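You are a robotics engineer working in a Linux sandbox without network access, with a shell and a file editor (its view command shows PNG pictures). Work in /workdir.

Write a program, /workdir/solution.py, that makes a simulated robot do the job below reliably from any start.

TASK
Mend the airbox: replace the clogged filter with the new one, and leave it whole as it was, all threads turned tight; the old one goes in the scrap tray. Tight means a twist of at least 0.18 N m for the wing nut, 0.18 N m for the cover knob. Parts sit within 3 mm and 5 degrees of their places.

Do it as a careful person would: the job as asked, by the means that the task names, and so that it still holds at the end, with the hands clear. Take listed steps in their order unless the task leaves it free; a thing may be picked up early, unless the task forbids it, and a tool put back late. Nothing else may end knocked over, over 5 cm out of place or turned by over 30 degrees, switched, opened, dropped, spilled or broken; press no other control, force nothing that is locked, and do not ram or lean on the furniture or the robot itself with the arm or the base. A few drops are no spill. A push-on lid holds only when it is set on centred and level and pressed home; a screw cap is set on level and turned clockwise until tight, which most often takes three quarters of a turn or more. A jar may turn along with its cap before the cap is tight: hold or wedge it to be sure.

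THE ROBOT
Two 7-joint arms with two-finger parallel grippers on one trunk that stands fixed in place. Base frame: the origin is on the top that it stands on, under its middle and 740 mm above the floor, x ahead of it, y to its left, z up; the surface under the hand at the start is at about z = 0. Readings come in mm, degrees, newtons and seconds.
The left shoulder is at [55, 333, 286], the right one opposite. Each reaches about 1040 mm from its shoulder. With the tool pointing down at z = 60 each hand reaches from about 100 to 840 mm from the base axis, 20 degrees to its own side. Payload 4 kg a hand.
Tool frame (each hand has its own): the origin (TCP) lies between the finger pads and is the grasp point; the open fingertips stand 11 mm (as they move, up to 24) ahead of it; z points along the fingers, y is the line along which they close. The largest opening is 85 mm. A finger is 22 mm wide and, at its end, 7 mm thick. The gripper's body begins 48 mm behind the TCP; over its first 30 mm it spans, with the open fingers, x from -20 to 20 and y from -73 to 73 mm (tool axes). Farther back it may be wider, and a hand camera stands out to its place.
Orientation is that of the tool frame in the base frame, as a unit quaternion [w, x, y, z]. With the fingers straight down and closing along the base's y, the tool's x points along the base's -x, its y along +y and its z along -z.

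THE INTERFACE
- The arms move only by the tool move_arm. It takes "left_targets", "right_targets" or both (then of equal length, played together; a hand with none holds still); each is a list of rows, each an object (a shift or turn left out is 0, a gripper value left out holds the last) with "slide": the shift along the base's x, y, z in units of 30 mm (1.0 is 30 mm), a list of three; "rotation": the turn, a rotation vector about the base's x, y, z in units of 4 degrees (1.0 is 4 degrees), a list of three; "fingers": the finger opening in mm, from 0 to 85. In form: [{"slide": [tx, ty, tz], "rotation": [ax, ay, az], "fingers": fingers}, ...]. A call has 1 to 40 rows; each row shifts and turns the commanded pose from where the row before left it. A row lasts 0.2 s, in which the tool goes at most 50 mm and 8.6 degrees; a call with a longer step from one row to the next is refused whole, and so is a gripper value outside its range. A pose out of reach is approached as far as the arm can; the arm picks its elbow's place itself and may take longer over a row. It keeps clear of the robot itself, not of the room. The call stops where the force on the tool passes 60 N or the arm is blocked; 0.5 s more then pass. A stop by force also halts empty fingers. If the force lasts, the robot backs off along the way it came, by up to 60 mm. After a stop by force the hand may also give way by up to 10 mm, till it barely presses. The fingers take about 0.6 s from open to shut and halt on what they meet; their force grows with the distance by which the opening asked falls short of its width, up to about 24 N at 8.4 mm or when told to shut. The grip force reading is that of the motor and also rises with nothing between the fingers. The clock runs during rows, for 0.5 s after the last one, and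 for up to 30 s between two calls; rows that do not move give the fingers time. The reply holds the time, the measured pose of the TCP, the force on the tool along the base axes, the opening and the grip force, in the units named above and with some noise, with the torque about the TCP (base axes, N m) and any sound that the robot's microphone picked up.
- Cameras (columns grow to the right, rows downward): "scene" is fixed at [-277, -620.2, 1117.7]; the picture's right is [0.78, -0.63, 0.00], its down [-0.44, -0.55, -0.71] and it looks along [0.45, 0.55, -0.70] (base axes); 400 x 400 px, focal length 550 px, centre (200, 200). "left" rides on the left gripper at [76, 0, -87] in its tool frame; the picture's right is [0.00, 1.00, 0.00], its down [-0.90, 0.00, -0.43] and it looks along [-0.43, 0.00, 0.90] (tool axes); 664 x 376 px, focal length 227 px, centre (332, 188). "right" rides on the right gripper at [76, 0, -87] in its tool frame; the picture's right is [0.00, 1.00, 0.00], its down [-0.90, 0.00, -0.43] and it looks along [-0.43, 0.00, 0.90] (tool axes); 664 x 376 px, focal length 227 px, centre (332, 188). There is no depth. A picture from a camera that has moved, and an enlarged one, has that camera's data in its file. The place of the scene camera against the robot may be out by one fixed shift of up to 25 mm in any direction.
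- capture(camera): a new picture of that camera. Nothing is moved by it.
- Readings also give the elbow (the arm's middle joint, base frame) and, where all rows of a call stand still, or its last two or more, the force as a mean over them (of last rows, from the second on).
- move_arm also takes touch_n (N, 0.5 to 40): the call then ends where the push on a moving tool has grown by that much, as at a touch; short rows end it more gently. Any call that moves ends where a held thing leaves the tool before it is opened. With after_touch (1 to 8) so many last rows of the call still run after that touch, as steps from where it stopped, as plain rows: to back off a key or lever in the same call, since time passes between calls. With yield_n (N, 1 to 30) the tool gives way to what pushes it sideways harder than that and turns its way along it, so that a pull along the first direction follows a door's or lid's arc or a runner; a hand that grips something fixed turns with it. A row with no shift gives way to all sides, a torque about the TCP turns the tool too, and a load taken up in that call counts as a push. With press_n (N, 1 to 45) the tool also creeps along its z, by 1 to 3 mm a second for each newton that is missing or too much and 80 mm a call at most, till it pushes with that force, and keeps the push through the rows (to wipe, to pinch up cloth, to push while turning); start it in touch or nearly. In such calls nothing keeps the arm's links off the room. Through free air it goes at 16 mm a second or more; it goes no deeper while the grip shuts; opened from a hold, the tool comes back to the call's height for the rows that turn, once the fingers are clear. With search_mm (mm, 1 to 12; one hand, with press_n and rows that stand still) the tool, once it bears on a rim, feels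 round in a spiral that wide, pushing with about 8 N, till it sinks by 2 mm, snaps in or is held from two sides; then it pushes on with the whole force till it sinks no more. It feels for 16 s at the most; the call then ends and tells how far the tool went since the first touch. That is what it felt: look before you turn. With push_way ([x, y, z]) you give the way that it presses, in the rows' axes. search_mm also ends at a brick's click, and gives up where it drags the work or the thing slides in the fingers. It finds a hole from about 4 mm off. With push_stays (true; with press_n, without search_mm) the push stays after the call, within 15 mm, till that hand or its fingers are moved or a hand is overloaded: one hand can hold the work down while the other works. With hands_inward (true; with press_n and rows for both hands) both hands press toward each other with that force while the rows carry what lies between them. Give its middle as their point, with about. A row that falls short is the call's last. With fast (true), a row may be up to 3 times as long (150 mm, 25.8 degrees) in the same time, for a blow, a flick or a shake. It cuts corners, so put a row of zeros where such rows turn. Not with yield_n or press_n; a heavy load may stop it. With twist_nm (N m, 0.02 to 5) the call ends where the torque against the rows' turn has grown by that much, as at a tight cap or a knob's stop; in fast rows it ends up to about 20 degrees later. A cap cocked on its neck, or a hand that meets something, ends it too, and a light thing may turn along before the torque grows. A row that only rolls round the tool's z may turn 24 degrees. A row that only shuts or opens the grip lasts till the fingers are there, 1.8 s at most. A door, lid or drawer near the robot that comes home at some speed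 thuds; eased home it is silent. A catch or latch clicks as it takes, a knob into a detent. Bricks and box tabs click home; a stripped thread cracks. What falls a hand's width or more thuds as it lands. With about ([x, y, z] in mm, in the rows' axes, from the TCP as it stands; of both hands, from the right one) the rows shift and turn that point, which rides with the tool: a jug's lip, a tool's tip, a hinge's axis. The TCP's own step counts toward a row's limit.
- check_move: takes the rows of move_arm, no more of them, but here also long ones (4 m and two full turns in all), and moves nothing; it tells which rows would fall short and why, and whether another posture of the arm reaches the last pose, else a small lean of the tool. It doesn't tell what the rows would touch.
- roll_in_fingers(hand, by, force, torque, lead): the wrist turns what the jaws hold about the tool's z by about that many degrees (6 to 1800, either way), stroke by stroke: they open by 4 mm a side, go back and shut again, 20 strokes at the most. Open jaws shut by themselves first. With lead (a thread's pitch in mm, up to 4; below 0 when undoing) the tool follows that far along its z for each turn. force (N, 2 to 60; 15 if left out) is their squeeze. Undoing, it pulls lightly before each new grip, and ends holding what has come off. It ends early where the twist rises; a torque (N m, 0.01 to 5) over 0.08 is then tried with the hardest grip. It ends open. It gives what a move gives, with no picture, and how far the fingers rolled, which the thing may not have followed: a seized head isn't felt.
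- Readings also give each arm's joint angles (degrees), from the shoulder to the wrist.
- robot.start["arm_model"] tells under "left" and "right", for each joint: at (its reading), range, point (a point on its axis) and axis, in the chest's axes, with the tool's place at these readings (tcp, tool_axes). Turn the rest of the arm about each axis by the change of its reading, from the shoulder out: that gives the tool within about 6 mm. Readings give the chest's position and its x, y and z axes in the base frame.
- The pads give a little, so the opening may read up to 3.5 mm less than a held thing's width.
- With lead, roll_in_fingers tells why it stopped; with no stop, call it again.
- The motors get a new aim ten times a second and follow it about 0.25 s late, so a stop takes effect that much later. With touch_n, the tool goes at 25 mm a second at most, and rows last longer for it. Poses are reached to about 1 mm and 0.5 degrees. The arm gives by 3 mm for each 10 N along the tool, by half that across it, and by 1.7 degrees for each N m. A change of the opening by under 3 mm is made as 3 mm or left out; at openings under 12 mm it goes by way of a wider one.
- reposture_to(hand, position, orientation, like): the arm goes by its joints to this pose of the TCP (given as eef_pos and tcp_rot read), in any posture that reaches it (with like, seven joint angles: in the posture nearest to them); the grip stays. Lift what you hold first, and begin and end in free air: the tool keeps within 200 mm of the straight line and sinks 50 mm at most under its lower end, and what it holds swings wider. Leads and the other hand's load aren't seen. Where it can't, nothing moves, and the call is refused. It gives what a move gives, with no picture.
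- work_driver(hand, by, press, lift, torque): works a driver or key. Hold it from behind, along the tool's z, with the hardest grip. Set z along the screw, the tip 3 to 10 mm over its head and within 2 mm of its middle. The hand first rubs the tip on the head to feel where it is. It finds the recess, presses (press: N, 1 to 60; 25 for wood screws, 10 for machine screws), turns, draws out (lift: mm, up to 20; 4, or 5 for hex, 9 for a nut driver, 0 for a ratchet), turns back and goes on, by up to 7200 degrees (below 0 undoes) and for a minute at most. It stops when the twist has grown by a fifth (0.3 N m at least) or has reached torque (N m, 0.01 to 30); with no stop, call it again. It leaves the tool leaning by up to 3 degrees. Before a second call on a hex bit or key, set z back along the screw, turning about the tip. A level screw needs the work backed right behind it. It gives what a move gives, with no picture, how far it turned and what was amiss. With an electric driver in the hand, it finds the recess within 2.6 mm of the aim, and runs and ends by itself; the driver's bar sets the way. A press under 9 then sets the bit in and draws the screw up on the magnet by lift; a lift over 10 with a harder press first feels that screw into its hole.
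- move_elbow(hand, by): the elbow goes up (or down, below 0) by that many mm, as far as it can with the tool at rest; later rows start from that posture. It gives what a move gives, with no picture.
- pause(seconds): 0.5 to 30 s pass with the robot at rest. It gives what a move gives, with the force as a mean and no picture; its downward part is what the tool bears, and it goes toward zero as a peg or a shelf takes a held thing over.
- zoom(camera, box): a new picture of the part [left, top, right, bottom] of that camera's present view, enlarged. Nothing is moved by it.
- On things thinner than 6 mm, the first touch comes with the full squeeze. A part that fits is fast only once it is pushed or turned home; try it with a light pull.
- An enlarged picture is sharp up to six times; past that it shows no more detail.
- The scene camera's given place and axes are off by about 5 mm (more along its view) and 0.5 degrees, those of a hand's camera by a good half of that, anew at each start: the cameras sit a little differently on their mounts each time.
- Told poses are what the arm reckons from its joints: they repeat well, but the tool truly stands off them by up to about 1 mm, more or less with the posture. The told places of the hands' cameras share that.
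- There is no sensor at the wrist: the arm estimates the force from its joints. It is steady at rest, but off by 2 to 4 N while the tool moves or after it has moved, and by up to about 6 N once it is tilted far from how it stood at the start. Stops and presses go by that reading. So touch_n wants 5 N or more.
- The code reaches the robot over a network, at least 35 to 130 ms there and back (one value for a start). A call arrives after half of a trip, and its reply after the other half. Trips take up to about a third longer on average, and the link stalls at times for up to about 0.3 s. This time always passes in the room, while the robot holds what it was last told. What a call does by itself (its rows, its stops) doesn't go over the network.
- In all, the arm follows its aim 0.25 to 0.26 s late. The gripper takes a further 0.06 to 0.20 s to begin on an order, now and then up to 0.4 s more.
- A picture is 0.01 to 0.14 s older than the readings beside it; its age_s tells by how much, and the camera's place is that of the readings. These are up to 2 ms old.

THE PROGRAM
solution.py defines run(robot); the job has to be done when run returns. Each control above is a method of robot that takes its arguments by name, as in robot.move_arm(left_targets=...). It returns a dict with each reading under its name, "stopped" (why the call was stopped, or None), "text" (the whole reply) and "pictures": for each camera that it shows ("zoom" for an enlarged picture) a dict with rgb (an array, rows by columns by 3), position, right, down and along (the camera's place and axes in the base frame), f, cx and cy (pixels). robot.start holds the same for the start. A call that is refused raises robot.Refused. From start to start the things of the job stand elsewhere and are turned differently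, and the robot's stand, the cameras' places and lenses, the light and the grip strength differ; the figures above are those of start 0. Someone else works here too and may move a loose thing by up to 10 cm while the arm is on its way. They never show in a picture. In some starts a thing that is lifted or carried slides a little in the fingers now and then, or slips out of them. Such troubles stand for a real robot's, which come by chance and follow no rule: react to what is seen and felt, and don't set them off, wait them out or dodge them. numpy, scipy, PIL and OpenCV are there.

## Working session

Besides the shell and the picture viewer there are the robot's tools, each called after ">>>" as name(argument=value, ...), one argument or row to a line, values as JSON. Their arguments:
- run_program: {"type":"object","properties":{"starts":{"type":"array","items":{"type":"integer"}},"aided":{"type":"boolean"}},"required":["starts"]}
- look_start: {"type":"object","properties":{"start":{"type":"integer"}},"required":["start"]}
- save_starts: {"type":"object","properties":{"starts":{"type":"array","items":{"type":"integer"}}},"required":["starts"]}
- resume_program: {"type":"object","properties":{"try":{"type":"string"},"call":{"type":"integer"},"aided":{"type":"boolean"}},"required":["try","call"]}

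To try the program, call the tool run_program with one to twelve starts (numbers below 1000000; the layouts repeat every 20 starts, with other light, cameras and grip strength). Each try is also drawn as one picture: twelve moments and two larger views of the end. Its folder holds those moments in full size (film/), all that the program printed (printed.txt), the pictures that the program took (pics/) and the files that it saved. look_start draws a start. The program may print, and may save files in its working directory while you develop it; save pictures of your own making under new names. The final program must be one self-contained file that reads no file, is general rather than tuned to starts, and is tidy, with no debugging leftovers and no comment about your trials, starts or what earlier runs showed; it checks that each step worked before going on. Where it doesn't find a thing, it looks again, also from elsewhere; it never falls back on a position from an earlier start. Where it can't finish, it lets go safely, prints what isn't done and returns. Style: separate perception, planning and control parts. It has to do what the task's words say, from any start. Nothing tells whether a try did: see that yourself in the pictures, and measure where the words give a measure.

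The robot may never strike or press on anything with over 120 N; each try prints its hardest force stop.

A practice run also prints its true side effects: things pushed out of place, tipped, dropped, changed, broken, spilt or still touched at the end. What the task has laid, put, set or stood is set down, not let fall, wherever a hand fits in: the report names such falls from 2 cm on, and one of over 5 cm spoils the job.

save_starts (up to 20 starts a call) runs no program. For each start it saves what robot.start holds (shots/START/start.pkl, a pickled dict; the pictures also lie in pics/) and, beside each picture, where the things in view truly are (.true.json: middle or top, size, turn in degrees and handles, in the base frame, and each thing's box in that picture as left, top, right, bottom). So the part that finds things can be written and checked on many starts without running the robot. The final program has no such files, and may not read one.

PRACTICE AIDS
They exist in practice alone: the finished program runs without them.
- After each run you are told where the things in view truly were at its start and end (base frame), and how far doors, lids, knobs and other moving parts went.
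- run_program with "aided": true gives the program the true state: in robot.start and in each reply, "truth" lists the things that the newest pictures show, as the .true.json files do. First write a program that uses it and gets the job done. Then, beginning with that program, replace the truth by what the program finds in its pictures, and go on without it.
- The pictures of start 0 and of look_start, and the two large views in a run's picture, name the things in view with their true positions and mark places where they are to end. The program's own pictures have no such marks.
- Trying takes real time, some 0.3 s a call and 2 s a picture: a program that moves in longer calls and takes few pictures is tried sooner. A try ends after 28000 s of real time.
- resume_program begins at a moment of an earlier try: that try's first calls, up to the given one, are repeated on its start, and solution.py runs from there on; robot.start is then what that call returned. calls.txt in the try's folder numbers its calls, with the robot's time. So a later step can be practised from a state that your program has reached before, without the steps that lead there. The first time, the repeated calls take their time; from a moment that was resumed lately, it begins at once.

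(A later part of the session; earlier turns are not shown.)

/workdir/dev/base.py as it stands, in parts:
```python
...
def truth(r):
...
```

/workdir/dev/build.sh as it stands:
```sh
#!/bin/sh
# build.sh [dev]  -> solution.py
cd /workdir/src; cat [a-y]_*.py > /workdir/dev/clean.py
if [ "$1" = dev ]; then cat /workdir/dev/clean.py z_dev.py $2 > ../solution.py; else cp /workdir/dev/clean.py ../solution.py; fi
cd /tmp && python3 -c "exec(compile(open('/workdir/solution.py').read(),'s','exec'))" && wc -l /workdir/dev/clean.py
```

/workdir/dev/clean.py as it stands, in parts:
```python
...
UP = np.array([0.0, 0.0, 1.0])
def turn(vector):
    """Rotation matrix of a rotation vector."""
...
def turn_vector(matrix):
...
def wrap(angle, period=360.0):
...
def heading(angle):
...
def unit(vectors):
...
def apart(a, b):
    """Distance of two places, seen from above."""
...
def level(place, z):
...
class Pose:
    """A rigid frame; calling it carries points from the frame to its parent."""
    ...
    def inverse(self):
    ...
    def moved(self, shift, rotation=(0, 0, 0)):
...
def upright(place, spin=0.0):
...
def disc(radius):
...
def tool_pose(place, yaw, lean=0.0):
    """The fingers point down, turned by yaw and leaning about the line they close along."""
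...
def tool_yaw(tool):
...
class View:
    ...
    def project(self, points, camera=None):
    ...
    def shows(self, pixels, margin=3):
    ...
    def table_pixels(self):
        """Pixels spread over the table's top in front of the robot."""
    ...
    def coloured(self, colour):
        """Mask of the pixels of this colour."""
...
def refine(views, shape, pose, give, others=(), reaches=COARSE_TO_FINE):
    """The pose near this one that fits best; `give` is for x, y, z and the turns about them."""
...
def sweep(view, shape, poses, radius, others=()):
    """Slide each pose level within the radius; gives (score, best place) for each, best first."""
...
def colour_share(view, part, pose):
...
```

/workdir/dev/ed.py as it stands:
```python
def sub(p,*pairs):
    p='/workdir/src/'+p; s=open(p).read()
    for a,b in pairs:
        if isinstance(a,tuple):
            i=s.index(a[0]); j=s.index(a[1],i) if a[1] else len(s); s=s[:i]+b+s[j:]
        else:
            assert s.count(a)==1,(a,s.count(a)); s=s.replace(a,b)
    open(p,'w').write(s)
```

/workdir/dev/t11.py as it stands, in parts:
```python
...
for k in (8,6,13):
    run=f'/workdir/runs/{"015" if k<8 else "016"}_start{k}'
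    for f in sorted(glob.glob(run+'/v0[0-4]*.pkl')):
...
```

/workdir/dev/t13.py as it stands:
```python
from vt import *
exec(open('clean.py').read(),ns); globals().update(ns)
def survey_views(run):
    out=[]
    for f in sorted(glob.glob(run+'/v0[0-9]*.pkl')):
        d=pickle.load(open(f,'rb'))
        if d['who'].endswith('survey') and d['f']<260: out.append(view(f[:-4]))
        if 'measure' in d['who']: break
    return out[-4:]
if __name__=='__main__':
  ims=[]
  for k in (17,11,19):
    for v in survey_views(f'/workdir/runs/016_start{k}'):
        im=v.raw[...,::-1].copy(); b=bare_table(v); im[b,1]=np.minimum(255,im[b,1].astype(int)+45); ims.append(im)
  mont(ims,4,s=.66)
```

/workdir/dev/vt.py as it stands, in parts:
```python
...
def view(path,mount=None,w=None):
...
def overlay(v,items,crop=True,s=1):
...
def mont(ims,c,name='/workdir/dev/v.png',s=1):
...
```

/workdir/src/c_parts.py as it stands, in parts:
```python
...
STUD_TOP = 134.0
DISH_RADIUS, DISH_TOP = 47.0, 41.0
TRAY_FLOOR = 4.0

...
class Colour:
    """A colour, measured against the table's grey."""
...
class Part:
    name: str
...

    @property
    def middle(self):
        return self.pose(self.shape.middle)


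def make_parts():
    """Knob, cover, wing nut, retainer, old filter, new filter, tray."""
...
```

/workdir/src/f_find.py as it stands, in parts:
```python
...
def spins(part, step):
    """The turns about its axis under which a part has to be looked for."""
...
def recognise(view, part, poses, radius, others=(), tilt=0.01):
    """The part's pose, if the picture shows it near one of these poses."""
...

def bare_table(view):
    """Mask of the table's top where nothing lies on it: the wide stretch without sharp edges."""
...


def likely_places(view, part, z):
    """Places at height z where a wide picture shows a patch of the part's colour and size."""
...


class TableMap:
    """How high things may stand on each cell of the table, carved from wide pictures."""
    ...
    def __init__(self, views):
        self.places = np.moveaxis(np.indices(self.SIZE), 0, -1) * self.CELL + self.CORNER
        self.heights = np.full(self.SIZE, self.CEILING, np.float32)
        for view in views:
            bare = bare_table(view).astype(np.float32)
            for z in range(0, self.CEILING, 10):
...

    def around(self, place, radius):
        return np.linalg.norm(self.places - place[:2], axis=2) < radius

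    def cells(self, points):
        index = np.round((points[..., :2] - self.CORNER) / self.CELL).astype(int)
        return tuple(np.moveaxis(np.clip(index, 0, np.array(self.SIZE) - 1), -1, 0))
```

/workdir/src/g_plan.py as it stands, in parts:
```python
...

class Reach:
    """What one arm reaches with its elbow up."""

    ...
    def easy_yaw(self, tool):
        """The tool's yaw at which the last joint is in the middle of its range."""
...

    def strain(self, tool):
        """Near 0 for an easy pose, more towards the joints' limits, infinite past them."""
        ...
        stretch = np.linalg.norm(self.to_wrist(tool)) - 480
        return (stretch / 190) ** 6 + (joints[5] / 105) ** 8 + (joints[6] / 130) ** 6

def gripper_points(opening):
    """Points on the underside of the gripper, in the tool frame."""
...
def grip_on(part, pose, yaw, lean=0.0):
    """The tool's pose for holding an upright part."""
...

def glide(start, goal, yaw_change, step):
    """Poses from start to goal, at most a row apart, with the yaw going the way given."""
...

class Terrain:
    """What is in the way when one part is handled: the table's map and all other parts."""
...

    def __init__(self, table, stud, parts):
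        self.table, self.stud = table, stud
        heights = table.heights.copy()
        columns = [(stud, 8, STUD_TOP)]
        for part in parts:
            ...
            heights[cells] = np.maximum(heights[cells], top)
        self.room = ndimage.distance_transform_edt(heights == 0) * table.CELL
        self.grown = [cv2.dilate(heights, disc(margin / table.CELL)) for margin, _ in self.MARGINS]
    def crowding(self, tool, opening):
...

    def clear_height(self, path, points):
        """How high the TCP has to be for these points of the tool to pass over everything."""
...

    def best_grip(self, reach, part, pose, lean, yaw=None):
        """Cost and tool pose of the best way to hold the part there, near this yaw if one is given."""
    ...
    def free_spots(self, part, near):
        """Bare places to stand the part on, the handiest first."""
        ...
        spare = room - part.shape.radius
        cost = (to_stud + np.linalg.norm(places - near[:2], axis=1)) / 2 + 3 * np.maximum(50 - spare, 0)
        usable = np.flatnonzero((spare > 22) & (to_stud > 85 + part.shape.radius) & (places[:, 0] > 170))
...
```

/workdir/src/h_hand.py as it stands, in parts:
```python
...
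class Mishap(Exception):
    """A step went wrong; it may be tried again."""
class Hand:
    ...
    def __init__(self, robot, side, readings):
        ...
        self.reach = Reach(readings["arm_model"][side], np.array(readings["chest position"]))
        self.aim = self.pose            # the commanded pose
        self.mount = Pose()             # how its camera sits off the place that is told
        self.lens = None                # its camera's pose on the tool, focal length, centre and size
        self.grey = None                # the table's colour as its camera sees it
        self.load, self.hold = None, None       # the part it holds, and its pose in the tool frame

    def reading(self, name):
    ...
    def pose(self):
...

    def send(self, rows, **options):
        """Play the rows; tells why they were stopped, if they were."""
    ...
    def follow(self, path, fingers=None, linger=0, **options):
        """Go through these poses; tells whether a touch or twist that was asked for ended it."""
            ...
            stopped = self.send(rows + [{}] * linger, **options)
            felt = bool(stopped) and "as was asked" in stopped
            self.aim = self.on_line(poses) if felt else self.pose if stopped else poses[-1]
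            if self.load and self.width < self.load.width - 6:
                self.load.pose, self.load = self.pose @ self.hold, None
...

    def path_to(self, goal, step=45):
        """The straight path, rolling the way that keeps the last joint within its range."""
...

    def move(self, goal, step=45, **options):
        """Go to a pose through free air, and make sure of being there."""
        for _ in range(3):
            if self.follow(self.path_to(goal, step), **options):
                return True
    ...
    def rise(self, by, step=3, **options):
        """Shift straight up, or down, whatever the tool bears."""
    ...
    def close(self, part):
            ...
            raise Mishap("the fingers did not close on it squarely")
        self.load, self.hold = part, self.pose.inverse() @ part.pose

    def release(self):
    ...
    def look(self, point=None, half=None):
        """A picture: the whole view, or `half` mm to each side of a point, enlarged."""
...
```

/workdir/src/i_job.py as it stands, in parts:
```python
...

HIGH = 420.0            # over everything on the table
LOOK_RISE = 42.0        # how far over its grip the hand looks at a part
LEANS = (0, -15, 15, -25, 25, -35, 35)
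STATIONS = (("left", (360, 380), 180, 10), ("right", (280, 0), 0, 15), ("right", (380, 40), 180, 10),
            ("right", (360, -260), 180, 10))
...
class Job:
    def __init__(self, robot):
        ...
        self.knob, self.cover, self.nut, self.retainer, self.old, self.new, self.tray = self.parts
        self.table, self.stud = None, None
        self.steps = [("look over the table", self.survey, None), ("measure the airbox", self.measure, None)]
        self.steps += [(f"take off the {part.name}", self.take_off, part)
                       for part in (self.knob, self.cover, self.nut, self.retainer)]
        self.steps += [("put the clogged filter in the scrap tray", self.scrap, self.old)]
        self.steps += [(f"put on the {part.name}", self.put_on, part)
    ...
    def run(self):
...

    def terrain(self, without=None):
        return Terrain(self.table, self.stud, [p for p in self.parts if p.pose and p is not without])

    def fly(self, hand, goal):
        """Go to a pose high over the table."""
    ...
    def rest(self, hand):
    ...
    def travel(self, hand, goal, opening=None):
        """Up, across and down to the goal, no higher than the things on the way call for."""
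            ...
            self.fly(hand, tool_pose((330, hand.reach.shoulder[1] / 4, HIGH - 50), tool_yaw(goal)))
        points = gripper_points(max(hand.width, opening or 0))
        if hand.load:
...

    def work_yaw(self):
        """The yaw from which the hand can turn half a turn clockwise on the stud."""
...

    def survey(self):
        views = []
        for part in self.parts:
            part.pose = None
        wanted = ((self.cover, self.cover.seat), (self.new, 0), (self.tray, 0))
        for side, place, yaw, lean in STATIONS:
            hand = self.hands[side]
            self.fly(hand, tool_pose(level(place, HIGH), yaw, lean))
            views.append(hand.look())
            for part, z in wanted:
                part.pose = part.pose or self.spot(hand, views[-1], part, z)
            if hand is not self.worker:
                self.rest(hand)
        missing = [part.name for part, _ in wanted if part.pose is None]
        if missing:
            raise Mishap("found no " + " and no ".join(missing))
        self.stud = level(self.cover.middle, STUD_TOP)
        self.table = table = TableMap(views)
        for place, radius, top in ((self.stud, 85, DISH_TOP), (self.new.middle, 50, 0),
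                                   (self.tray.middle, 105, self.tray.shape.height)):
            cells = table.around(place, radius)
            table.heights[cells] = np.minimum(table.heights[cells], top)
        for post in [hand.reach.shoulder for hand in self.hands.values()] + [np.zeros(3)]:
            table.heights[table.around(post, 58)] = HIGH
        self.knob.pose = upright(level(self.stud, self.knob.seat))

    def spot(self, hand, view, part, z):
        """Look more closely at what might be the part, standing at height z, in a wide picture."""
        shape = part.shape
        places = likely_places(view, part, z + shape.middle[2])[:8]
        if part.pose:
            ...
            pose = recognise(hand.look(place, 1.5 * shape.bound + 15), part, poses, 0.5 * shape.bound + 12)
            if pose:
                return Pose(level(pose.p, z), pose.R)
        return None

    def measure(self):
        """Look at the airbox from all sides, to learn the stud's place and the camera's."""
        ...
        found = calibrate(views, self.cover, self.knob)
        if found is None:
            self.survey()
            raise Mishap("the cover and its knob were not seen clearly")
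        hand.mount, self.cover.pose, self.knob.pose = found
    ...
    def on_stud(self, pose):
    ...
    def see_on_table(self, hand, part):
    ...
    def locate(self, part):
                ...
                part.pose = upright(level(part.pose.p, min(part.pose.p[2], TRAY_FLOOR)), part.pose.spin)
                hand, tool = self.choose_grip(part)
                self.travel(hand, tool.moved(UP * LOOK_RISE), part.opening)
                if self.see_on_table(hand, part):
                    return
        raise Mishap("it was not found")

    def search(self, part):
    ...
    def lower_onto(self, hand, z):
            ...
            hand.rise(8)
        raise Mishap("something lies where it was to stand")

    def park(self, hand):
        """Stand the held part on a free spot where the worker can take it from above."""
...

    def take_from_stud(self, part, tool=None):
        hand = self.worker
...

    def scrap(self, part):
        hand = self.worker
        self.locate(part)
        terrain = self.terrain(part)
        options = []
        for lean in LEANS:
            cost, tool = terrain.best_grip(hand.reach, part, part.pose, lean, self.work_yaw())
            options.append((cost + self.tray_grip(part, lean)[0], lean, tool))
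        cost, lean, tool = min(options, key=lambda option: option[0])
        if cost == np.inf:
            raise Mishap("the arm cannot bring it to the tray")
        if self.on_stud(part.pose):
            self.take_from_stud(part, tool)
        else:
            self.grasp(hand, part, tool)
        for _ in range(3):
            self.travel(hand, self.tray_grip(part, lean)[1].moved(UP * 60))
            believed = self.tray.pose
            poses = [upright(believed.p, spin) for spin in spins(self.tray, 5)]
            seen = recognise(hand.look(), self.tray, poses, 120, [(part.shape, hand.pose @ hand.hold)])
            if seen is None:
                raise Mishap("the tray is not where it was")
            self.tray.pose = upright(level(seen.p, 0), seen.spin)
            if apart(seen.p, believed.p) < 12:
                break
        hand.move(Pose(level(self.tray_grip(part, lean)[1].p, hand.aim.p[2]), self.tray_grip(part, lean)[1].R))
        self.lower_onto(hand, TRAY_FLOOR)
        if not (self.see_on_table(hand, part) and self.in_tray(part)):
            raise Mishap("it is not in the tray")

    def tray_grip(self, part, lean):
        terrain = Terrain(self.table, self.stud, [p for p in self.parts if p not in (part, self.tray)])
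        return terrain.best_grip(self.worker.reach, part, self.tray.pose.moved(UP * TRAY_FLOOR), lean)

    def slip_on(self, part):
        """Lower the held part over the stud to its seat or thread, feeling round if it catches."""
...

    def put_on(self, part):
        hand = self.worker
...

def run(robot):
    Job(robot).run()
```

```bash
cd /workdir/dev; python3 - <<'E'
from ed import sub
sub('c_parts.py',("DISH_RADIUS, DISH_TOP = 47.0, 41.0\n","DISH_TOP = 41.0\nINTAKE_TOP = 75.0       # of the carburettor on the airbox's plate\n"))
sub('f_find.py',
(("def bare_table(view):","def likely_places"),'''def bare_table(view, seeds=None):
    """Mask of the table's top where nothing lies on it: the calm stretch that most seed pixels are in."""
    sharp = 2.2 + 1.5 * view.grain
    calm = cv2.erode(((view.steepness < sharp) & view.coloured(TABLE)).astype(np.uint8), disc(2))
    labels = ndimage.label(calm)[0]
    columns, rows = (view.table_pixels() if seeds is None else seeds).T
    votes = np.bincount(labels[rows, columns], minlength=2)
    bare = cv2.dilate((labels == 1 + votes[1:].argmax()).astype(np.uint8), disc(2)) > 0
    labels = ndimage.label(~bare)[0]
    return ~np.isin(labels, labels[~bare & (view.steepness > 1.7 * sharp)])


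'''),
("        self.heights = np.full(self.SIZE, self.CEILING, np.float32)\n","        self.heights = np.full(self.SIZE, self.CEILING, np.float32)\n        self.strays = np.zeros(self.SIZE, bool)     # cells that something has come to lie on since\n"),
(("    def around(self, place, radius):",None),'''    def around(self, place, radius):
        return np.linalg.norm(self.places - place[:2], axis=2) < radius

    def cells(self, points):
        index = np.round((points[..., :2] - self.CORNER) / self.CELL).astype(int)
        return tuple(np.moveaxis(np.clip(index, 0, np.array(self.SIZE) - 1), -1, 0))

    def island(self, place):
        """The cells taken up by the thing that stands at this place."""
        labels = ndimage.label(self.heights > 0)[0]
        return labels == labels[self.cells(place)]

    def cap(self, cells, height):
        """Take note that nothing but known parts stands higher than this on these cells."""
        self.heights[cells] = np.minimum(self.heights[cells], height)
        self.strays[cells] = False

    def notice(self, view, cells, known, load=()):
        """Mark those of the cells that a wide picture shows to be covered, past the known heights."""
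        points = np.dstack([self.places, np.zeros(self.SIZE)])[cells]
        pixels, eye = view.project(points), view.camera.p
        shown = view.shows(pixels) & (pixels[:, 1] < view.project(view.tool([16, 0, 26]))[1])
        for z in range(0, 150, 6):
            shown &= known[self.cells(points + (eye - points) * z / eye[2])] <= max(z - 6, 0)
        if len(load):
            hull = cv2.convexHull(view.project(load).astype(np.float32))
            shown &= np.array([cv2.pointPolygonTest(hull, tuple(pixel), True) < -12 for pixel in pixels])
        seeds = np.round(pixels[shown]).astype(int)
        self.strays[self.cells(points[shown])] = ~bare_table(view, seeds)[seeds[:, 1], seeds[:, 0]]
        labels = ndimage.label(self.strays)[0]
        self.strays &= np.bincount(labels.ravel())[labels] > 5


def find_tray(views, table, tray):
    """Of the table's islands that are as wide as the tray, the one that most pictures show it on."""
    depth = cv2.GaussianBlur(ndimage.distance_transform_edt(table.heights > 0) * table.CELL, (0, 0), 2)
    peaks = (depth > 42) & (depth < 75) & (depth == ndimage.maximum_filter(depth, 15))
    best = []
    for place in table.places[peaks][np.argsort(np.abs(depth[peaks] - 58))][:5]:
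        poses = [upright(level(place, 0), spin) for spin in spins(tray, 6)]
        nearest = sorted(views, key=lambda view: apart(view.camera.p, place))
        found = [pose for view in nearest for pose in [recognise(view, tray, poses, 30)] if pose]
        best = max(best, [pose for pose in found if apart(pose.p, found[0].p) < 15], key=len)
        if len(best) > 2:
            break
    return upright(level(best[0].p, 0), best[0].spin) if len(best) > 1 else None
'''))
sub('c_parts.py',("PALE = ","TABLE = Colour((-0.3, 0.3), (-0.3, 0.3), light=0.42)\nPALE = "))
sub('g_plan.py',
(("def glide(","class Terrain"),'''def glide(start, goal, yaw_change, step, bow=0.0):
    """Poses from start to goal, at most a row apart; the yaw goes the way given, the path bows out leftwards."""
    leans = [turn(-UP * tool_yaw(pose)) @ pose.R for pose in (start, goal)]
    tipping, way = turn_vector(leans[1] @ leans[0].T), goal.p - start.p
    degrees = abs(yaw_change) + np.linalg.norm(tipping)
    count = int(np.ceil(max(np.hypot(np.linalg.norm(way), np.pi * bow) / step, degrees / 8, 1)))
    return [Pose(start.p + share * way + bow * np.sin(np.pi * share) * unit(np.cross(UP, way)),
                 turn(UP * (tool_yaw(start) + share * yaw_change)) @ turn(share * tipping) @ leans[0])
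            for share in np.arange(1, count + 1) / count]


def at_least(pose, z):
    return Pose(level(pose.p, max(pose.p[2], z)), pose.R)


'''),
("        heights = table.heights.copy()\n","        heights = np.maximum(table.heights, np.float32(40) * table.strays)\n"),
(("    def clear_height(","    def best_grip"),'''    def route(self, reach, start, goal, yaw_change, points):
        """The best way for these points of the tool over and round everything: its cost, height and bow."""
        options = []
        for bow in (0, 40, -40, 90, -90, 150, -150):
            if abs(bow) > 0.6 * apart(start.p, goal.p):
                break
            path = [start] + glide(start, goal, yaw_change, 12, bow)
            places = np.array([pose(points) for pose in path])
            depths = np.array([pose.p[2] for pose in path])[:, None] - places[..., 2]
            for grown, risk in ((self.grown[1], 0), (self.grown[0], 80)):
                z = min((grown[self.table.cells(places)] + 10 + depths).max(), HIGH)
                z = max(z, min(start.p[2], goal.p[2]))
                flown = glide(at_least(start, z), at_least(goal, z), yaw_change, 60, bow)
                strain = min(100, max(reach.strain(pose, twist=False) for pose in [at_least(start, z)] + flown))
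                options.append((z + risk + abs(bow) / 2 + 10 * strain, z, bow))
        return min(options)

'''),
("    def strain(self, tool):","    def strain(self, tool, twist=True):"),
("+ (joints[6] / 130) ** 6","+ twist * (joints[6] / 130) ** 6"),
("+ 3 * np.maximum(50 - spare, 0)","+ 4 * np.maximum(50 - spare, 0)"),
("class Reach:","HIGH = 420.0            # the TCP's height over everything on the table\n\n\nclass Reach:"))
sub('h_hand.py',
('''felt = bool(stopped) and "as was asked" in stopped''','''felt = bool(stopped) and "asked" in stopped'''),
("self.width < self.load.width - 6:","self.width < self.span - 6:"),
("        self.load, self.hold = None, None       # the part it holds, and its pose in the tool frame\n","        self.load = None                # the part it holds,\n        self.hold, self.span = None, 0  # that part's pose in the tool frame, and the jaws' width on it\n"),
(("    def path_to(","    def move("),'''    def yaw_change(self, goal):
        """The roll to the goal, going the way that keeps the last joint within its range."""
        joint = self.reading("joint angles")[6] * self.reach.sense
        easy = [self.reach.easy_yaw(pose) for pose in (self.aim, goal)]
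        now = joint + wrap(tool_yaw(self.aim) - easy[0] - joint)
        change = wrap(tool_yaw(goal) - tool_yaw(self.aim))
        then = now + change - wrap(easy[1] - easy[0])
        return change - 360 * np.sign(then) * (abs(then) > 190)

'''),
("    def move(self, goal, step=45, **options):","    def move(self, goal, step=45, bow=0, **options):"),
("if self.follow(self.path_to(goal, step), **options):","if self.follow(glide(self.aim, goal, self.yaw_change(goal), step, bow), **options):"),
("            self.aim = self.pose\n        raise Mishap(f","            self.aim, bow = self.pose, 0\n        raise Mishap(f"),
("self.load, self.hold = part, self.pose.inverse() @ part.pose","self.load, self.hold, self.span = part, self.pose.inverse() @ part.pose, self.width"),
("    def send(self",'''    @property
    def load_points(self):
        """The held part's points in the tool frame."""
        return self.hold(self.load.shape.points) if self.load else np.zeros((0, 3))

    def send(self'''))
sub('i_job.py',
("HIGH = 420.0            # over everything on the table\n","HOVER = 100.0           # how far over its place the hand first looks whether that is free\n"),
("        self.table, self.stud = None, None\n","        self.table, self.stud, self.surveys = None, None, 0\n"),
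(("        points = gripper_points(max(hand.width","    def work_yaw"),'''        _, z, bow = self.route(hand, self.terrain(hand.load), goal, opening)
        step = 22 if hand.load else 45
        if z > hand.aim.p[2]:
            hand.rise(z - hand.aim.p[2], step)
        hand.move(at_least(goal, z), step, bow, fingers=opening)
        if not hand.load and z > goal.p[2] + 1:
            hand.move(goal)

    def route(self, hand, terrain, goal, opening=None):
        points = np.vstack([gripper_points(max(hand.width, opening or 0)), hand.load_points[::3]])
        return terrain.route(hand.reach, hand.aim, goal, hand.yaw_change(goal), points)

    def look_for_strays(self, hand):
        """Note what lies below the hand that was not there before."""
        known = self.terrain(hand.load, strays=False).grown[1]
        self.table.notice(hand.look(), self.table.around(hand.aim.p, 110), known, hand.pose(hand.load_points))

'''),
(("    def terrain(self","    def fly("),'''    def terrain(self, without=None, strays=True):
        return Terrain(self.table, self.stud, [p for p in self.parts if p.pose and p is not without], strays)

'''),
(("    def survey(self):","    def spot("),'''    def survey(self):
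        """Map the table from high up, from other places each time; find airbox, new filter and tray."""
        views, shift = [], 45 * heading(140 * self.surveys) * (self.surveys > 0)
        self.surveys += 1
        for side, place, yaw, lean in STATIONS:
            hand = self.hands[side]
            self.fly(hand, tool_pose(level(place, HIGH) + shift, yaw, lean))
            views.append(hand.look())
            for part, z in ((self.cover, self.cover.seat), (self.new, 0)):
                part.pose = part.pose or self.spot(hand, views[-1], part, z)
            if hand is not self.worker:
                self.rest(hand)
        table = TableMap(views)
        self.tray.pose = find_tray(views, table, self.tray)
        missing = [part.name for part in (self.cover, self.new, self.tray) if part.pose is None]
        if missing:
            raise Mishap("found no " + " and no ".join(missing))
        if self.stud is None:
            self.stud = level(self.cover.middle, STUD_TOP)
            self.knob.pose = upright(level(self.stud, self.knob.seat))
        table.cap(table.island(self.stud) & table.around(self.stud, 215), INTAKE_TOP)
        table.cap(table.around(self.stud, 85), DISH_TOP)
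        for part in self.parts:
            if part.pose and part.pose.p[2] < 10:
                table.cap(table.around(part.middle, part.shape.radius + 20), 0)
        for post in [hand.reach.shoulder for hand in self.hands.values()] + [np.zeros(3)]:
            table.heights[table.around(post, 58)] = HIGH
        self.table = table

'''),
("        if found is None:\n            self.survey()","        if found is None:\n            self.cover.pose = self.stud = None\n            self.survey()"),
("                hand, tool = self.choose_grip(part)\n                self.travel(hand, tool.moved(UP * LOOK_RISE), part.opening)\n",
 "                hand, tool = self.choose_grip(part)\n                self.travel(hand, tool.moved(UP * HOVER), part.opening)\n                self.look_for_strays(hand)\n                hand, tool = self.choose_grip(part)\n                self.travel(hand, tool.moved(UP * LOOK_RISE), part.opening)\n"),
("            if pose:\n                part.pose = pose\n                return\n        raise Mishap(\"it is nowhere","            if pose:\n                part.pose = pose\n                self.table.strays[self.table.around(part.middle, part.shape.bound + 45)] = False\n                return\n        raise Mishap(\"it is nowhere"),
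(("    def park(self","    def take_from_stud"),'''    def parking(self, hand):
        """The tool's pose for standing the held part where the worker can take it from above."""
        part = hand.load
        terrain, grip = self.terrain(part), hand.hold.inverse()
        options = []
        for rank, spot in enumerate(terrain.free_spots(part, hand.aim.p)):
            if self.worker.reach.strain(grip_on(part, upright(spot), self.work_yaw())) > 3:
                continue
            tools = [(upright(spot, (hand.aim @ hand.hold).spin + turned) @ grip, abs(turned) / 60)
                     for turned in (0, 30, -30, 60, -60, 90, -90, 135, -135, 180)]
            cost, tool = min(((cost + hand.reach.strain(tool) + terrain.crowding(tool, part.opening), tool)
                              for tool, cost in tools), key=lambda option: option[0])
            if cost < np.inf:
                options.append((cost + rank / 20, tool))
            if len(options) > 30 and min(cost for cost, _ in options) < rank / 20 + 2:
                break
        if not options:
            raise Mishap("there is no free spot for it")
        options.sort(key=lambda option: option[0])
        return min(options[:6], key=lambda option: 30 * option[0] + self.route(hand, terrain, option[1])[0])[1]

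    def park(self, hand):
        """Stand the held part on a free spot."""
        for _ in range(4):
            tool = self.parking(hand)
            self.travel(hand, tool.moved(UP * 60))
            self.look_for_strays(hand)
            if not self.table.strays[self.table.around((tool @ hand.hold).p, hand.load.shape.radius + 22)].any():
                break
        self.lower_onto(hand, 0)

'''),
('''        raise Mishap("something lies where it was to stand")''','''        self.table.strays[self.table.around(pose.p, hand.load.shape.radius)] = True
        raise Mishap("something lies where it was to stand")'''),
(("    def scrap(self","    def slip_on"),'''    def scrap(self, part):
        hand = self.worker
        if self.tray.pose is None:
            self.survey()
        self.locate(part)
        terrain = self.terrain(part)
        options = []
        for lean in LEANS:
            cost, tool = terrain.best_grip(hand.reach, part, part.pose, lean, self.work_yaw())
            options.append((cost + self.tray_grip(part, lean)[0], lean, tool))
        cost, lean, tool = min(options, key=lambda option: option[0])
        if cost == np.inf:
            raise Mishap("the arm cannot bring it to the tray")
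        if self.on_stud(part.pose):
            self.take_from_stud(part, tool)
        else:
            self.grasp(hand, part, tool)
        tool = self.tray_grip(part, lean)[1]
        self.travel(hand, tool.moved(UP * 70))
        believed = self.tray.pose
        seen = recognise(hand.look(), self.tray, [believed], 15, [(part.shape, hand.pose @ hand.hold)])
        self.tray.pose = seen and upright(level(seen.p, 0), seen.spin)
        if seen is None:
            self.table.strays[self.table.around(believed.p, 150)] = True
            raise Mishap("the tray is not where it was")
        hand.move(hand.aim.moved(self.tray.pose.p - believed.p))
        self.lower_onto(hand, TRAY_FLOOR)
        if not (self.see_on_table(hand, part) and self.in_tray(part)):
            raise Mishap("it is not in the tray")

    def tray_grip(self, part, lean):
        return self.terrain(self.tray).best_grip(self.worker.reach, part, self.tray.pose.moved(UP * TRAY_FLOOR), lean)

'''),
(("    def put_on(self","def run(robot)"),'''    def is_on(self, part):
        """Whether the part sits on its seat, or has begun on its thread."""
        return self.on_stud(part.pose) and part.pose.p[2] < (part.thread - 0.8 if part.pitch else part.seat + 1.5)

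    def put_on(self, part):
        hand = self.worker
        self.locate(part)
        if not self.is_on(part):
            if self.on_stud(part.pose):
                self.take_from_stud(part)
            else:
                self.take_from_table(part)
            self.slip_on(part)
            if part.pitch:
                self.start_thread(part)
            else:
                hand.release()
                self.locate(part)
        if part.pitch:
            self.tighten(part)
        elif not self.is_on(part):
            raise Mishap("it is not seated")
        hand.rise(max(0, STUD_TOP + 45 - hand.aim.p[2]), step=15)


'''))
sub('g_plan.py',("    def __init__(self, table, stud, parts):","    def __init__(self, table, stud, parts, strays):"),("np.float32(40) * table.strays)","np.float32(40 * strays) * table.strays)"),
(("        columns = [(stud","        self.room"),'''        heights[table.around(stud, 10)] = STUD_TOP
        for part in parts:
            points = part.pose(part.shape.points)
            corners = cv2.convexHull(np.column_stack(table.cells(points)[::-1]).astype(np.int32))
            cells = cv2.fillConvexPoly(np.zeros(table.SIZE, np.uint8), corners, 1) > 0
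            heights[cells] = np.maximum(heights[cells], points[:, 2].max())
'''))
E
./build.sh dev; cat > t15.py <<'E'
from t13 import *
import time
np.set_printoptions(precision=1,suppress=True,linewidth=200)
P=make_parts(); ims=[]
for k in range(20):
    vs=survey_views(f'/workdir/runs/{"015" if k<8 else "016"}_start{k}')
    t0=time.time(); T=TableMap(vs); p=find_tray(vs,T,P[6]); t=[v.truth['scrap tray'] for v in vs if 'scrap tray' in v.truth][0]
    print(k,len(vs),p and (p.p,round(p.spin)),t['centre'],t['yaw'],round(time.time()-t0,1))
    im=cv2.applyColorMap((np.minimum(T.heights[10:170,30:280],283)[::-1,::-1]*.9).astype(np.uint8),cv2.COLORMAP_TURBO); cv2.putText(im,str(k),(5,15),0,.5,(255,255,255)); ims.append(im)
mont(ims,5,s=1.2)
E
python3 t15.py
```

```text
1517 /workdir/dev/clean.pyTraceback (most recent call last):
  File "/workdir/dev/t15.py", line 8, in <module>
    print(k,len(vs),p and (p.p,round(p.spin)),t['centre'],t['yaw'],round(time.time()-t0,1))
                                              ~^^^^^^^^^^
KeyError: 'centre'
```

```bash
cd /workdir/dev; sed -i "s/t\['centre'\],t\['yaw'\]/t.get('centre') or t.get('top'),t['yaw']/" t15.py; python3 t15.py
```

```text
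0 4 (array([ 365.9, -237.5,    0. ]), 90) [370.0, -230.0, 4.0] -90.0 1.3
1 4 (array([ 267.7, -323.1,    0. ]), 90) [270.0, -330.0, 4.0] -90.0 1.2
2 4 (array([ 320.6, -431.8,    0. ]), 90) [320.0, -430.0, 15.0] -90.0 4.0
3 4 (array([ 316.7, -284.8,    0. ]), 91) [320.0, -280.0, 4.0] -90.0 1.2
4 4 (array([ 318.6, -235.2,    0. ]), 90) [320.0, -230.0, 4.0] -90.0 1.2
5 4 (array([ 373.5, -229.7,    0. ]), 90) [370.0, -230.0, 4.0] -90.0 2.4
6 4 (array([  94.2, -145.9,    0. ]), 45) [99.0, -141.0, 4.0] -135.0 2.2
7 4 (array([ 323.4, -436.1,    0. ]), 90) [320.0, -430.0, 4.0] -90.0 4.3
8 4 (array([ 318.9, -432.5,    0. ]), 90) [320.0, -430.0, 4.0] -90.0 1.2
9 4 (array([ 316.8, -383.6,    0. ]), 91) [320.0, -380.0, 15.0] -90.0 1.2
10 4 (array([ 281.2, -326.1,    0. ]), 90) [270.0, -330.0, 15.0] -90.0 2.3
11 4 (array([ 376.7, -227.6,    0. ]), 90) [370.0, -230.0, 15.0] -90.0 1.2
12 4 (array([ 368. , -230.4,    0. ]), 90) [370.0, -230.0, 15.0] -90.0 1.2
13 4 (array([ 375.3, -227.2,    0. ]), 90) [370.0, -230.0, 15.0] -90.0 1.2
14 4 (array([ 329.1, -381.3,    0. ]), 91) [320.0, -380.0, 4.0] -90.0 3.3
15 4 (array([ 319.9, -331.1,    0. ]), 90) [320.0, -330.0, 15.0] -90.0 5.3
16 4 (array([ 267.7, -385.3,    0. ]), 90) [270.0, -380.0, 15.0] -90.0 1.2
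17 4 None [99.0, -141.0, 15.0] -135.0 4.1
18 4 (array([ 269.8, -327.9,    0. ]), 90) [270.0, -330.0, 4.0] -90.0 1.2
19 4 (array([ 323.1, -283.8,    0. ]), 90) [320.0, -280.0, 15.0] -90.0 1.3
```

View /workdir/dev/v.png

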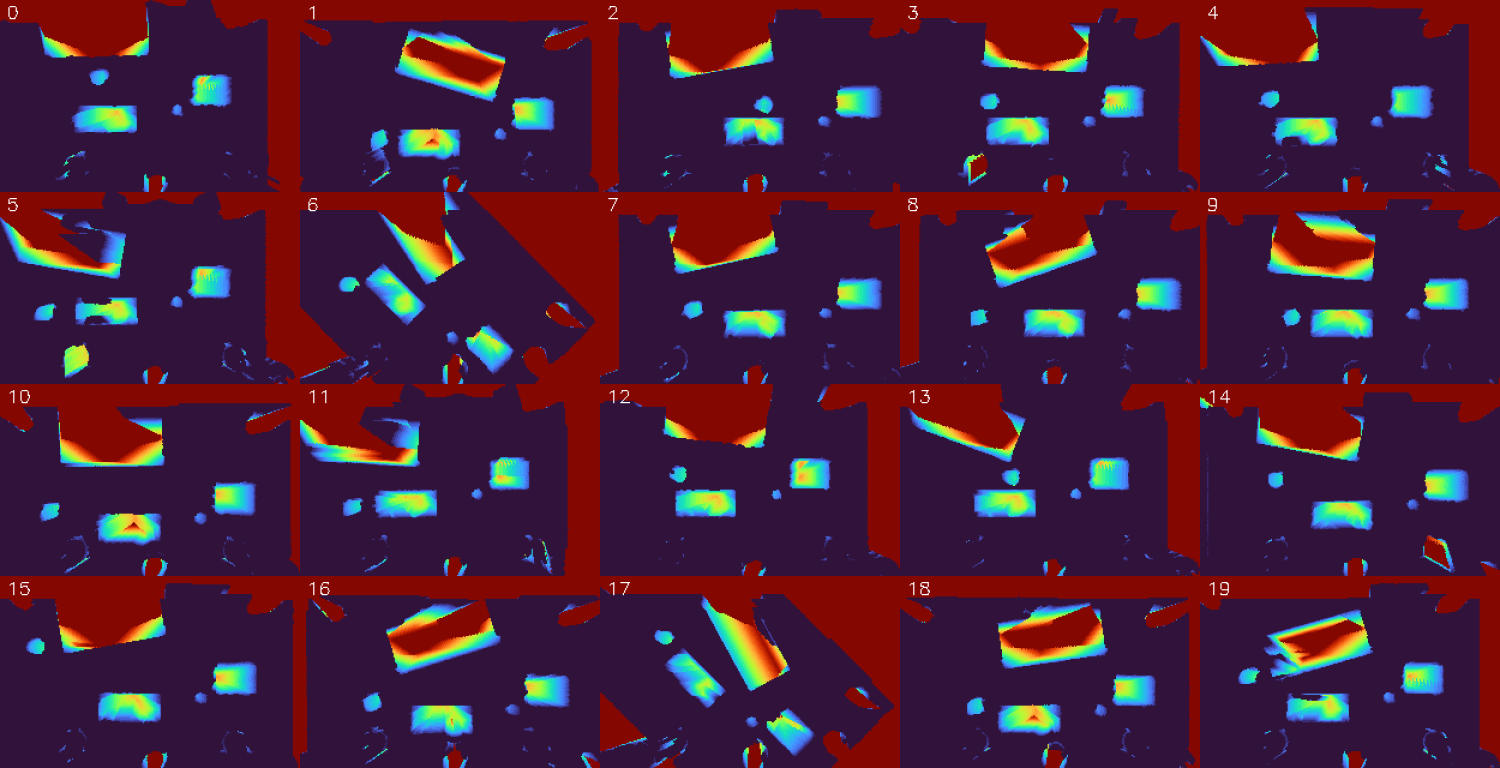

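```bash
cd /workdir/dev; cat > t16.py <<'E'
from t13 import *
np.set_printoptions(precision=2,suppress=True,linewidth=200)
P=make_parts(); tray=P[6]; ims=[]
for k in (17,10,14,15,2,7,6):
    vs=survey_views(f'/workdir/runs/{"015" if k<8 else "016"}_start{k}')
    t=[v.truth['scrap tray'] for v in vs if 'scrap tray' in v.truth][0]; c=np.array(t.get('centre') or t.get('top'))
    out=[]
    for v in vs:
        r=[refine([v],tray.shape,p,[9,9,4,.01,.01,6]) for _,p in sweep(v,tray.shape,[upright(level(c,0),s) for s in range(0,180,6)],30)[:3]]
        if not r: out.append(None); continue
        p,m=max(r,key=lambda x:x[1]); out.append(((p.p-level(c,0)).round().tolist(),round(m,2),round(colour_share(v,tray,p),2)))
        if k in (17,10):
            q=v.project(c).astype(int); im=overlay(v,[(tray.shape,p)],False,4)[::-1,::-1]; ims.append(im[max(0,q[1]*4-200):q[1]*4+200,max(0,q[0]*4-200):q[0]*4+200])
    print(k,out)
mont(ims,4)
E
python3 t16.py; cp v.png v2.png
```

```text
17 [([26.0, 3.0, 1.0], np.float64(0.24), np.float64(0.64)), ([12.0, -8.0, 1.0], np.float64(0.4), np.float64(0.79)), ([-4.0, -0.0, -1.0], np.float64(0.36), np.float64(0.57)), ([-13.0, 4.0, -15.0], np.float64(0.44), np.float64(0.83))]
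10 [([8.0, -10.0, -13.0], np.float64(0.33), np.float64(0.91)), ([-1.0, -1.0, -2.0], np.float64(0.39), np.float64(0.75)), ([-2.0, -6.0, -14.0], np.float64(0.41), np.float64(0.83)), ([12.0, 4.0, 13.0], np.float64(0.38), np.float64(0.78))]
14 [([12.0, 8.0, -0.0], np.float64(0.32), np.float64(0.86)), ([-2.0, 7.0, -0.0], np.float64(0.26), np.float64(0.75)), ([-14.0, 22.0, 11.0], np.float64(0.36), np.float64(0.65)), ([6.0, -3.0, 4.0], np.float64(0.3), np.float64(0.75))]
15 [([4.0, 14.0, 6.0], np.float64(0.23), np.float64(0.87)), ([-3.0, -6.0, -12.0], np.float64(0.33), np.float64(0.8)), ([11.0, -2.0, 5.0], np.float64(0.36), np.float64(0.78)), ([-0.0, -1.0, -4.0], np.float64(0.47), np.float64(0.88))]
2 [([-6.0, 8.0, 0.0], np.float64(0.26), np.float64(0.07)), ([18.0, 27.0, 7.0], np.float64(0.26), np.float64(0.65)), ([-2.0, -10.0, -14.0], np.float64(0.38), np.float64(0.78)), ([1.0, -2.0, 2.0], np.float64(0.36), np.float64(0.82))]
7 [([5.0, 18.0, 0.0], np.float64(0.24), np.float64(0.0)), ([-4.0, -3.0, -2.0], np.float64(0.28), np.float64(0.74)), ([6.0, -11.0, -12.0], np.float64(0.35), np.float64(0.8)), ([3.0, -6.0, -17.0], np.float64(0.52), np.float64(0.88))]
6 [([23.0, -1.0, -8.0], np.float64(0.26), np.float64(0.71)), ([-5.0, -5.0, -10.0], np.float64(0.42), np.float64(0.86)), ([-6.0, -4.0, -9.0], np.float64(0.42), np.float64(0.66)), ([-7.0, 4.0, -11.0], np.float64(0.49), np.float64(0.82))]
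```

```bash
cd /workdir/dev; python3 - <<'E'
from ed import sub
sub('f_find.py',(("def find_tray(",None),'''def find_tray(views, table, tray):
    """The pose of that island of the map which has the tray's size and its pale floor."""
    solid = cv2.morphologyEx((table.heights > 0).astype(np.uint8), cv2.MORPH_OPEN, disc(6))
    labels, count = ndimage.label(solid)
    best, least = None, 25.0
    for label in range(1, count + 1):
        middle, sides, angle = cv2.minAreaRect(table.places[labels == label].astype(np.float32))
        pose = upright(level(middle, 0), angle + 90 * (sides[1] > sides[0]))
        misfit = np.abs(np.sort(sides)[::-1] - 2 * tray.shape.points[:, :2].max(0)).max()
        if misfit < least and np.median([colour_share(view, tray, pose) for view in views]) > tray.colour.share:
            best, least = pose, misfit
    return best
'''))
E
./build.sh dev; sed -i 's/    print(k,len(vs)/    print(k,[round(float(colour_share(v,P[6],p)),2) for v in vs] if p else None/' t15.py; python3 t15.py
```

```text
1516 /workdir/dev/clean.py
0 [0.66, 0.68, 0.77, 0.76] (array([ 370., -235.,    0.]), 90) [370.0, -230.0, 4.0] -90.0 0.2
1 [0.8, 0.76, 0.76, 0.86] (array([ 272.5, -325. ,    0. ]), 90) [270.0, -330.0, 4.0] -90.0 0.2
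2 None None [320.0, -430.0, 15.0] -90.0 0.2
3 [0.71, 0.73, 0.79, 0.83] (array([ 325. , -282.5,    0. ]), 90) [320.0, -280.0, 4.0] -90.0 0.2
4 [0.68, 0.76, 0.85, 0.82] (array([ 322.5, -235. ,    0. ]), 90) [320.0, -230.0, 4.0] -90.0 0.2
5 [0.69, 0.7, 0.77, 0.79] (array([ 372.5, -230. ,    0. ]), 90) [370.0, -230.0, 4.0] -90.0 0.2
6 None None [99.0, -141.0, 4.0] -135.0 0.2
7 None None [320.0, -430.0, 4.0] -90.0 0.2
8 None None [320.0, -430.0, 4.0] -90.0 0.2
9 None None [320.0, -380.0, 15.0] -90.0 0.2
10 [0.83, 0.72, 0.74, 0.82] (array([ 270. , -332.5,    0. ]), 90) [270.0, -330.0, 15.0] -90.0 0.2
11 [0.69, 0.71, 0.78, 0.79] (array([ 372.5, -225. ,    0. ]), 90) [370.0, -230.0, 15.0] -90.0 0.2
12 [0.68, 0.79, 0.8, 0.8] (array([ 377.5, -227.5,    0. ]), 90) [370.0, -230.0, 15.0] -90.0 0.2
13 [0.7, 0.79, 0.79, 0.8] (array([ 372.5, -225. ,    0. ]), 90) [370.0, -230.0, 15.0] -90.0 0.2
14 [0.73, 0.69, 0.69, 0.78] (array([ 325. , -382.5,    0. ]), 90) [320.0, -380.0, 4.0] -90.0 0.2
15 None None [320.0, -330.0, 15.0] -90.0 0.2
16 None None [270.0, -380.0, 15.0] -90.0 0.2
17 [0.61, 0.77, 0.55, 0.76] (array([  97.5, -150. ,    0. ]), 45) [99.0, -141.0, 15.0] -135.0 0.2
18 [0.78, 0.74, 0.65, 0.78] (array([ 270., -330.,    0.]), 90) [270.0, -330.0, 4.0] -90.0 0.2
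19 [0.76, 0.78, 0.81, 0.83] (array([ 322.6, -282.6,    0. ]), 87) [320.0, -280.0, 15.0] -90.0 0.2
```

```bash
cd /workdir/runs; grep -H "recognise scrap scrap tray" 01[56]_start*/log.txt | sed 's/log.txt: *//; s/recognise scrap scrap tray//' | awk -F/ '!s[$1]++' | cut -c1-190; cd ../dev;  python3 - <<'E'
from t13 import *
ims=[];P=make_parts();tray=P[6]
for r in ('015_start1','015_start6','016_start10','016_start9'):
    l=[l for l in open(f'/workdir/runs/{r}/log.txt') if 'recognise scrap scrap tray' in l][0]; n=l.split()[0]
    v=view(f'/workdir/runs/{r}/{n}'); d=pickle.load(open(f'/workdir/runs/{r}/r{n[1:]}.pkl','rb'))['pose']
    ims.append(overlay(v,[(tray.shape,Pose(*d))] if d else [],False))
mont(ims,2)
E
```

```text
015_start0/v046  met [0.34, 0.3, 0.12] [241.27 161.32   0.13] tilt 0.0 spin 90 col 1.00 T None None -90.0 None 1.1s
015_start1/v051  met [0.61, 0.21, 0.23] [ 268.64 -331.42   -5.59] tilt 0.0 spin 90 col 1.00 T [270.0, -330.0, 15.0] [0.0, 30.0] -90.0 0 1.3s
015_start3/v048  met [0.51, 0.23, 0.26] [ 319.36 -280.83   -0.76] tilt 0.0 spin 90 col 1.00 T [320.0, -280.0, 15.0] [0.0, 30.0] -90.0 0 1.2s
015_start5/v046  met [0.65, 0.65, 0.18] [ 369.18 -229.28   -5.96] tilt 0.0 spin 90 col 1.00 T [370.0, -230.0, 15.0] [0.0, 30.0] -90.0 0 1.4s
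015_start6/v046  met [0.56, 0.22, 0.2] [  97.95 -143.15    1.15] tilt 0.0 spin 45 col 1.00 T [99.0, -141.0, 15.0] [0.0, 30.0] -135.0 0 1.5s
015_start7/v047  met [0.16, 0.08, 0.1] NONE T None None -90.0 None 1.2s
016_start10/v053  met [0.45, 0.18, 0.19] [ 265.48 -330.91   -5.1 ] tilt 0.0 spin 90 col 0.75 T [270.0, -330.0, 15.0] [0.0, 30.0] -90.0 0 1.0s
016_start13/v052  met [0.45, 0.6, 0.2] [ 369.05 -231.37   -6.51] tilt 0.0 spin 90 col 0.74 T [370.0, -230.0, 15.0] [0.0, 30.0] -90.0 0 1.1s
016_start14/v050  met [0.1, 0.09, 0.14] NONE T None None -90.0 None 0.4s
016_start15/v060  met [0.45, 0.55, 0.21] [ 354.84 -327.5    -0.81] tilt 0.0 spin -1 col 0.86 T [320.0, -330.0, 15.0] [0.0, 30.0] -90.0 0 1.0s
016_start16/v051  met [0.1, 0.1, 0.1] NONE T None None -90.0 None 1.0s
016_start17/v050  met [0.45, 0.17, 0.18] [473.74  66.12  -0.03] tilt 0.0 spin 29 col 0.35 T None None -135.0 None 1.0s
016_start19/v052  met [0.25, 0.25, 0.31] NONE T None None -90.0 None 1.0s
016_start9/v052  met [0.59, 0.27, 0.17] [ 318.59 -380.78   -5.85] tilt 0.0 spin 90 col 0.72 T [320.0, -380.0, 15.0] [0.0, 30.0] -90.0 0 1.0s
```

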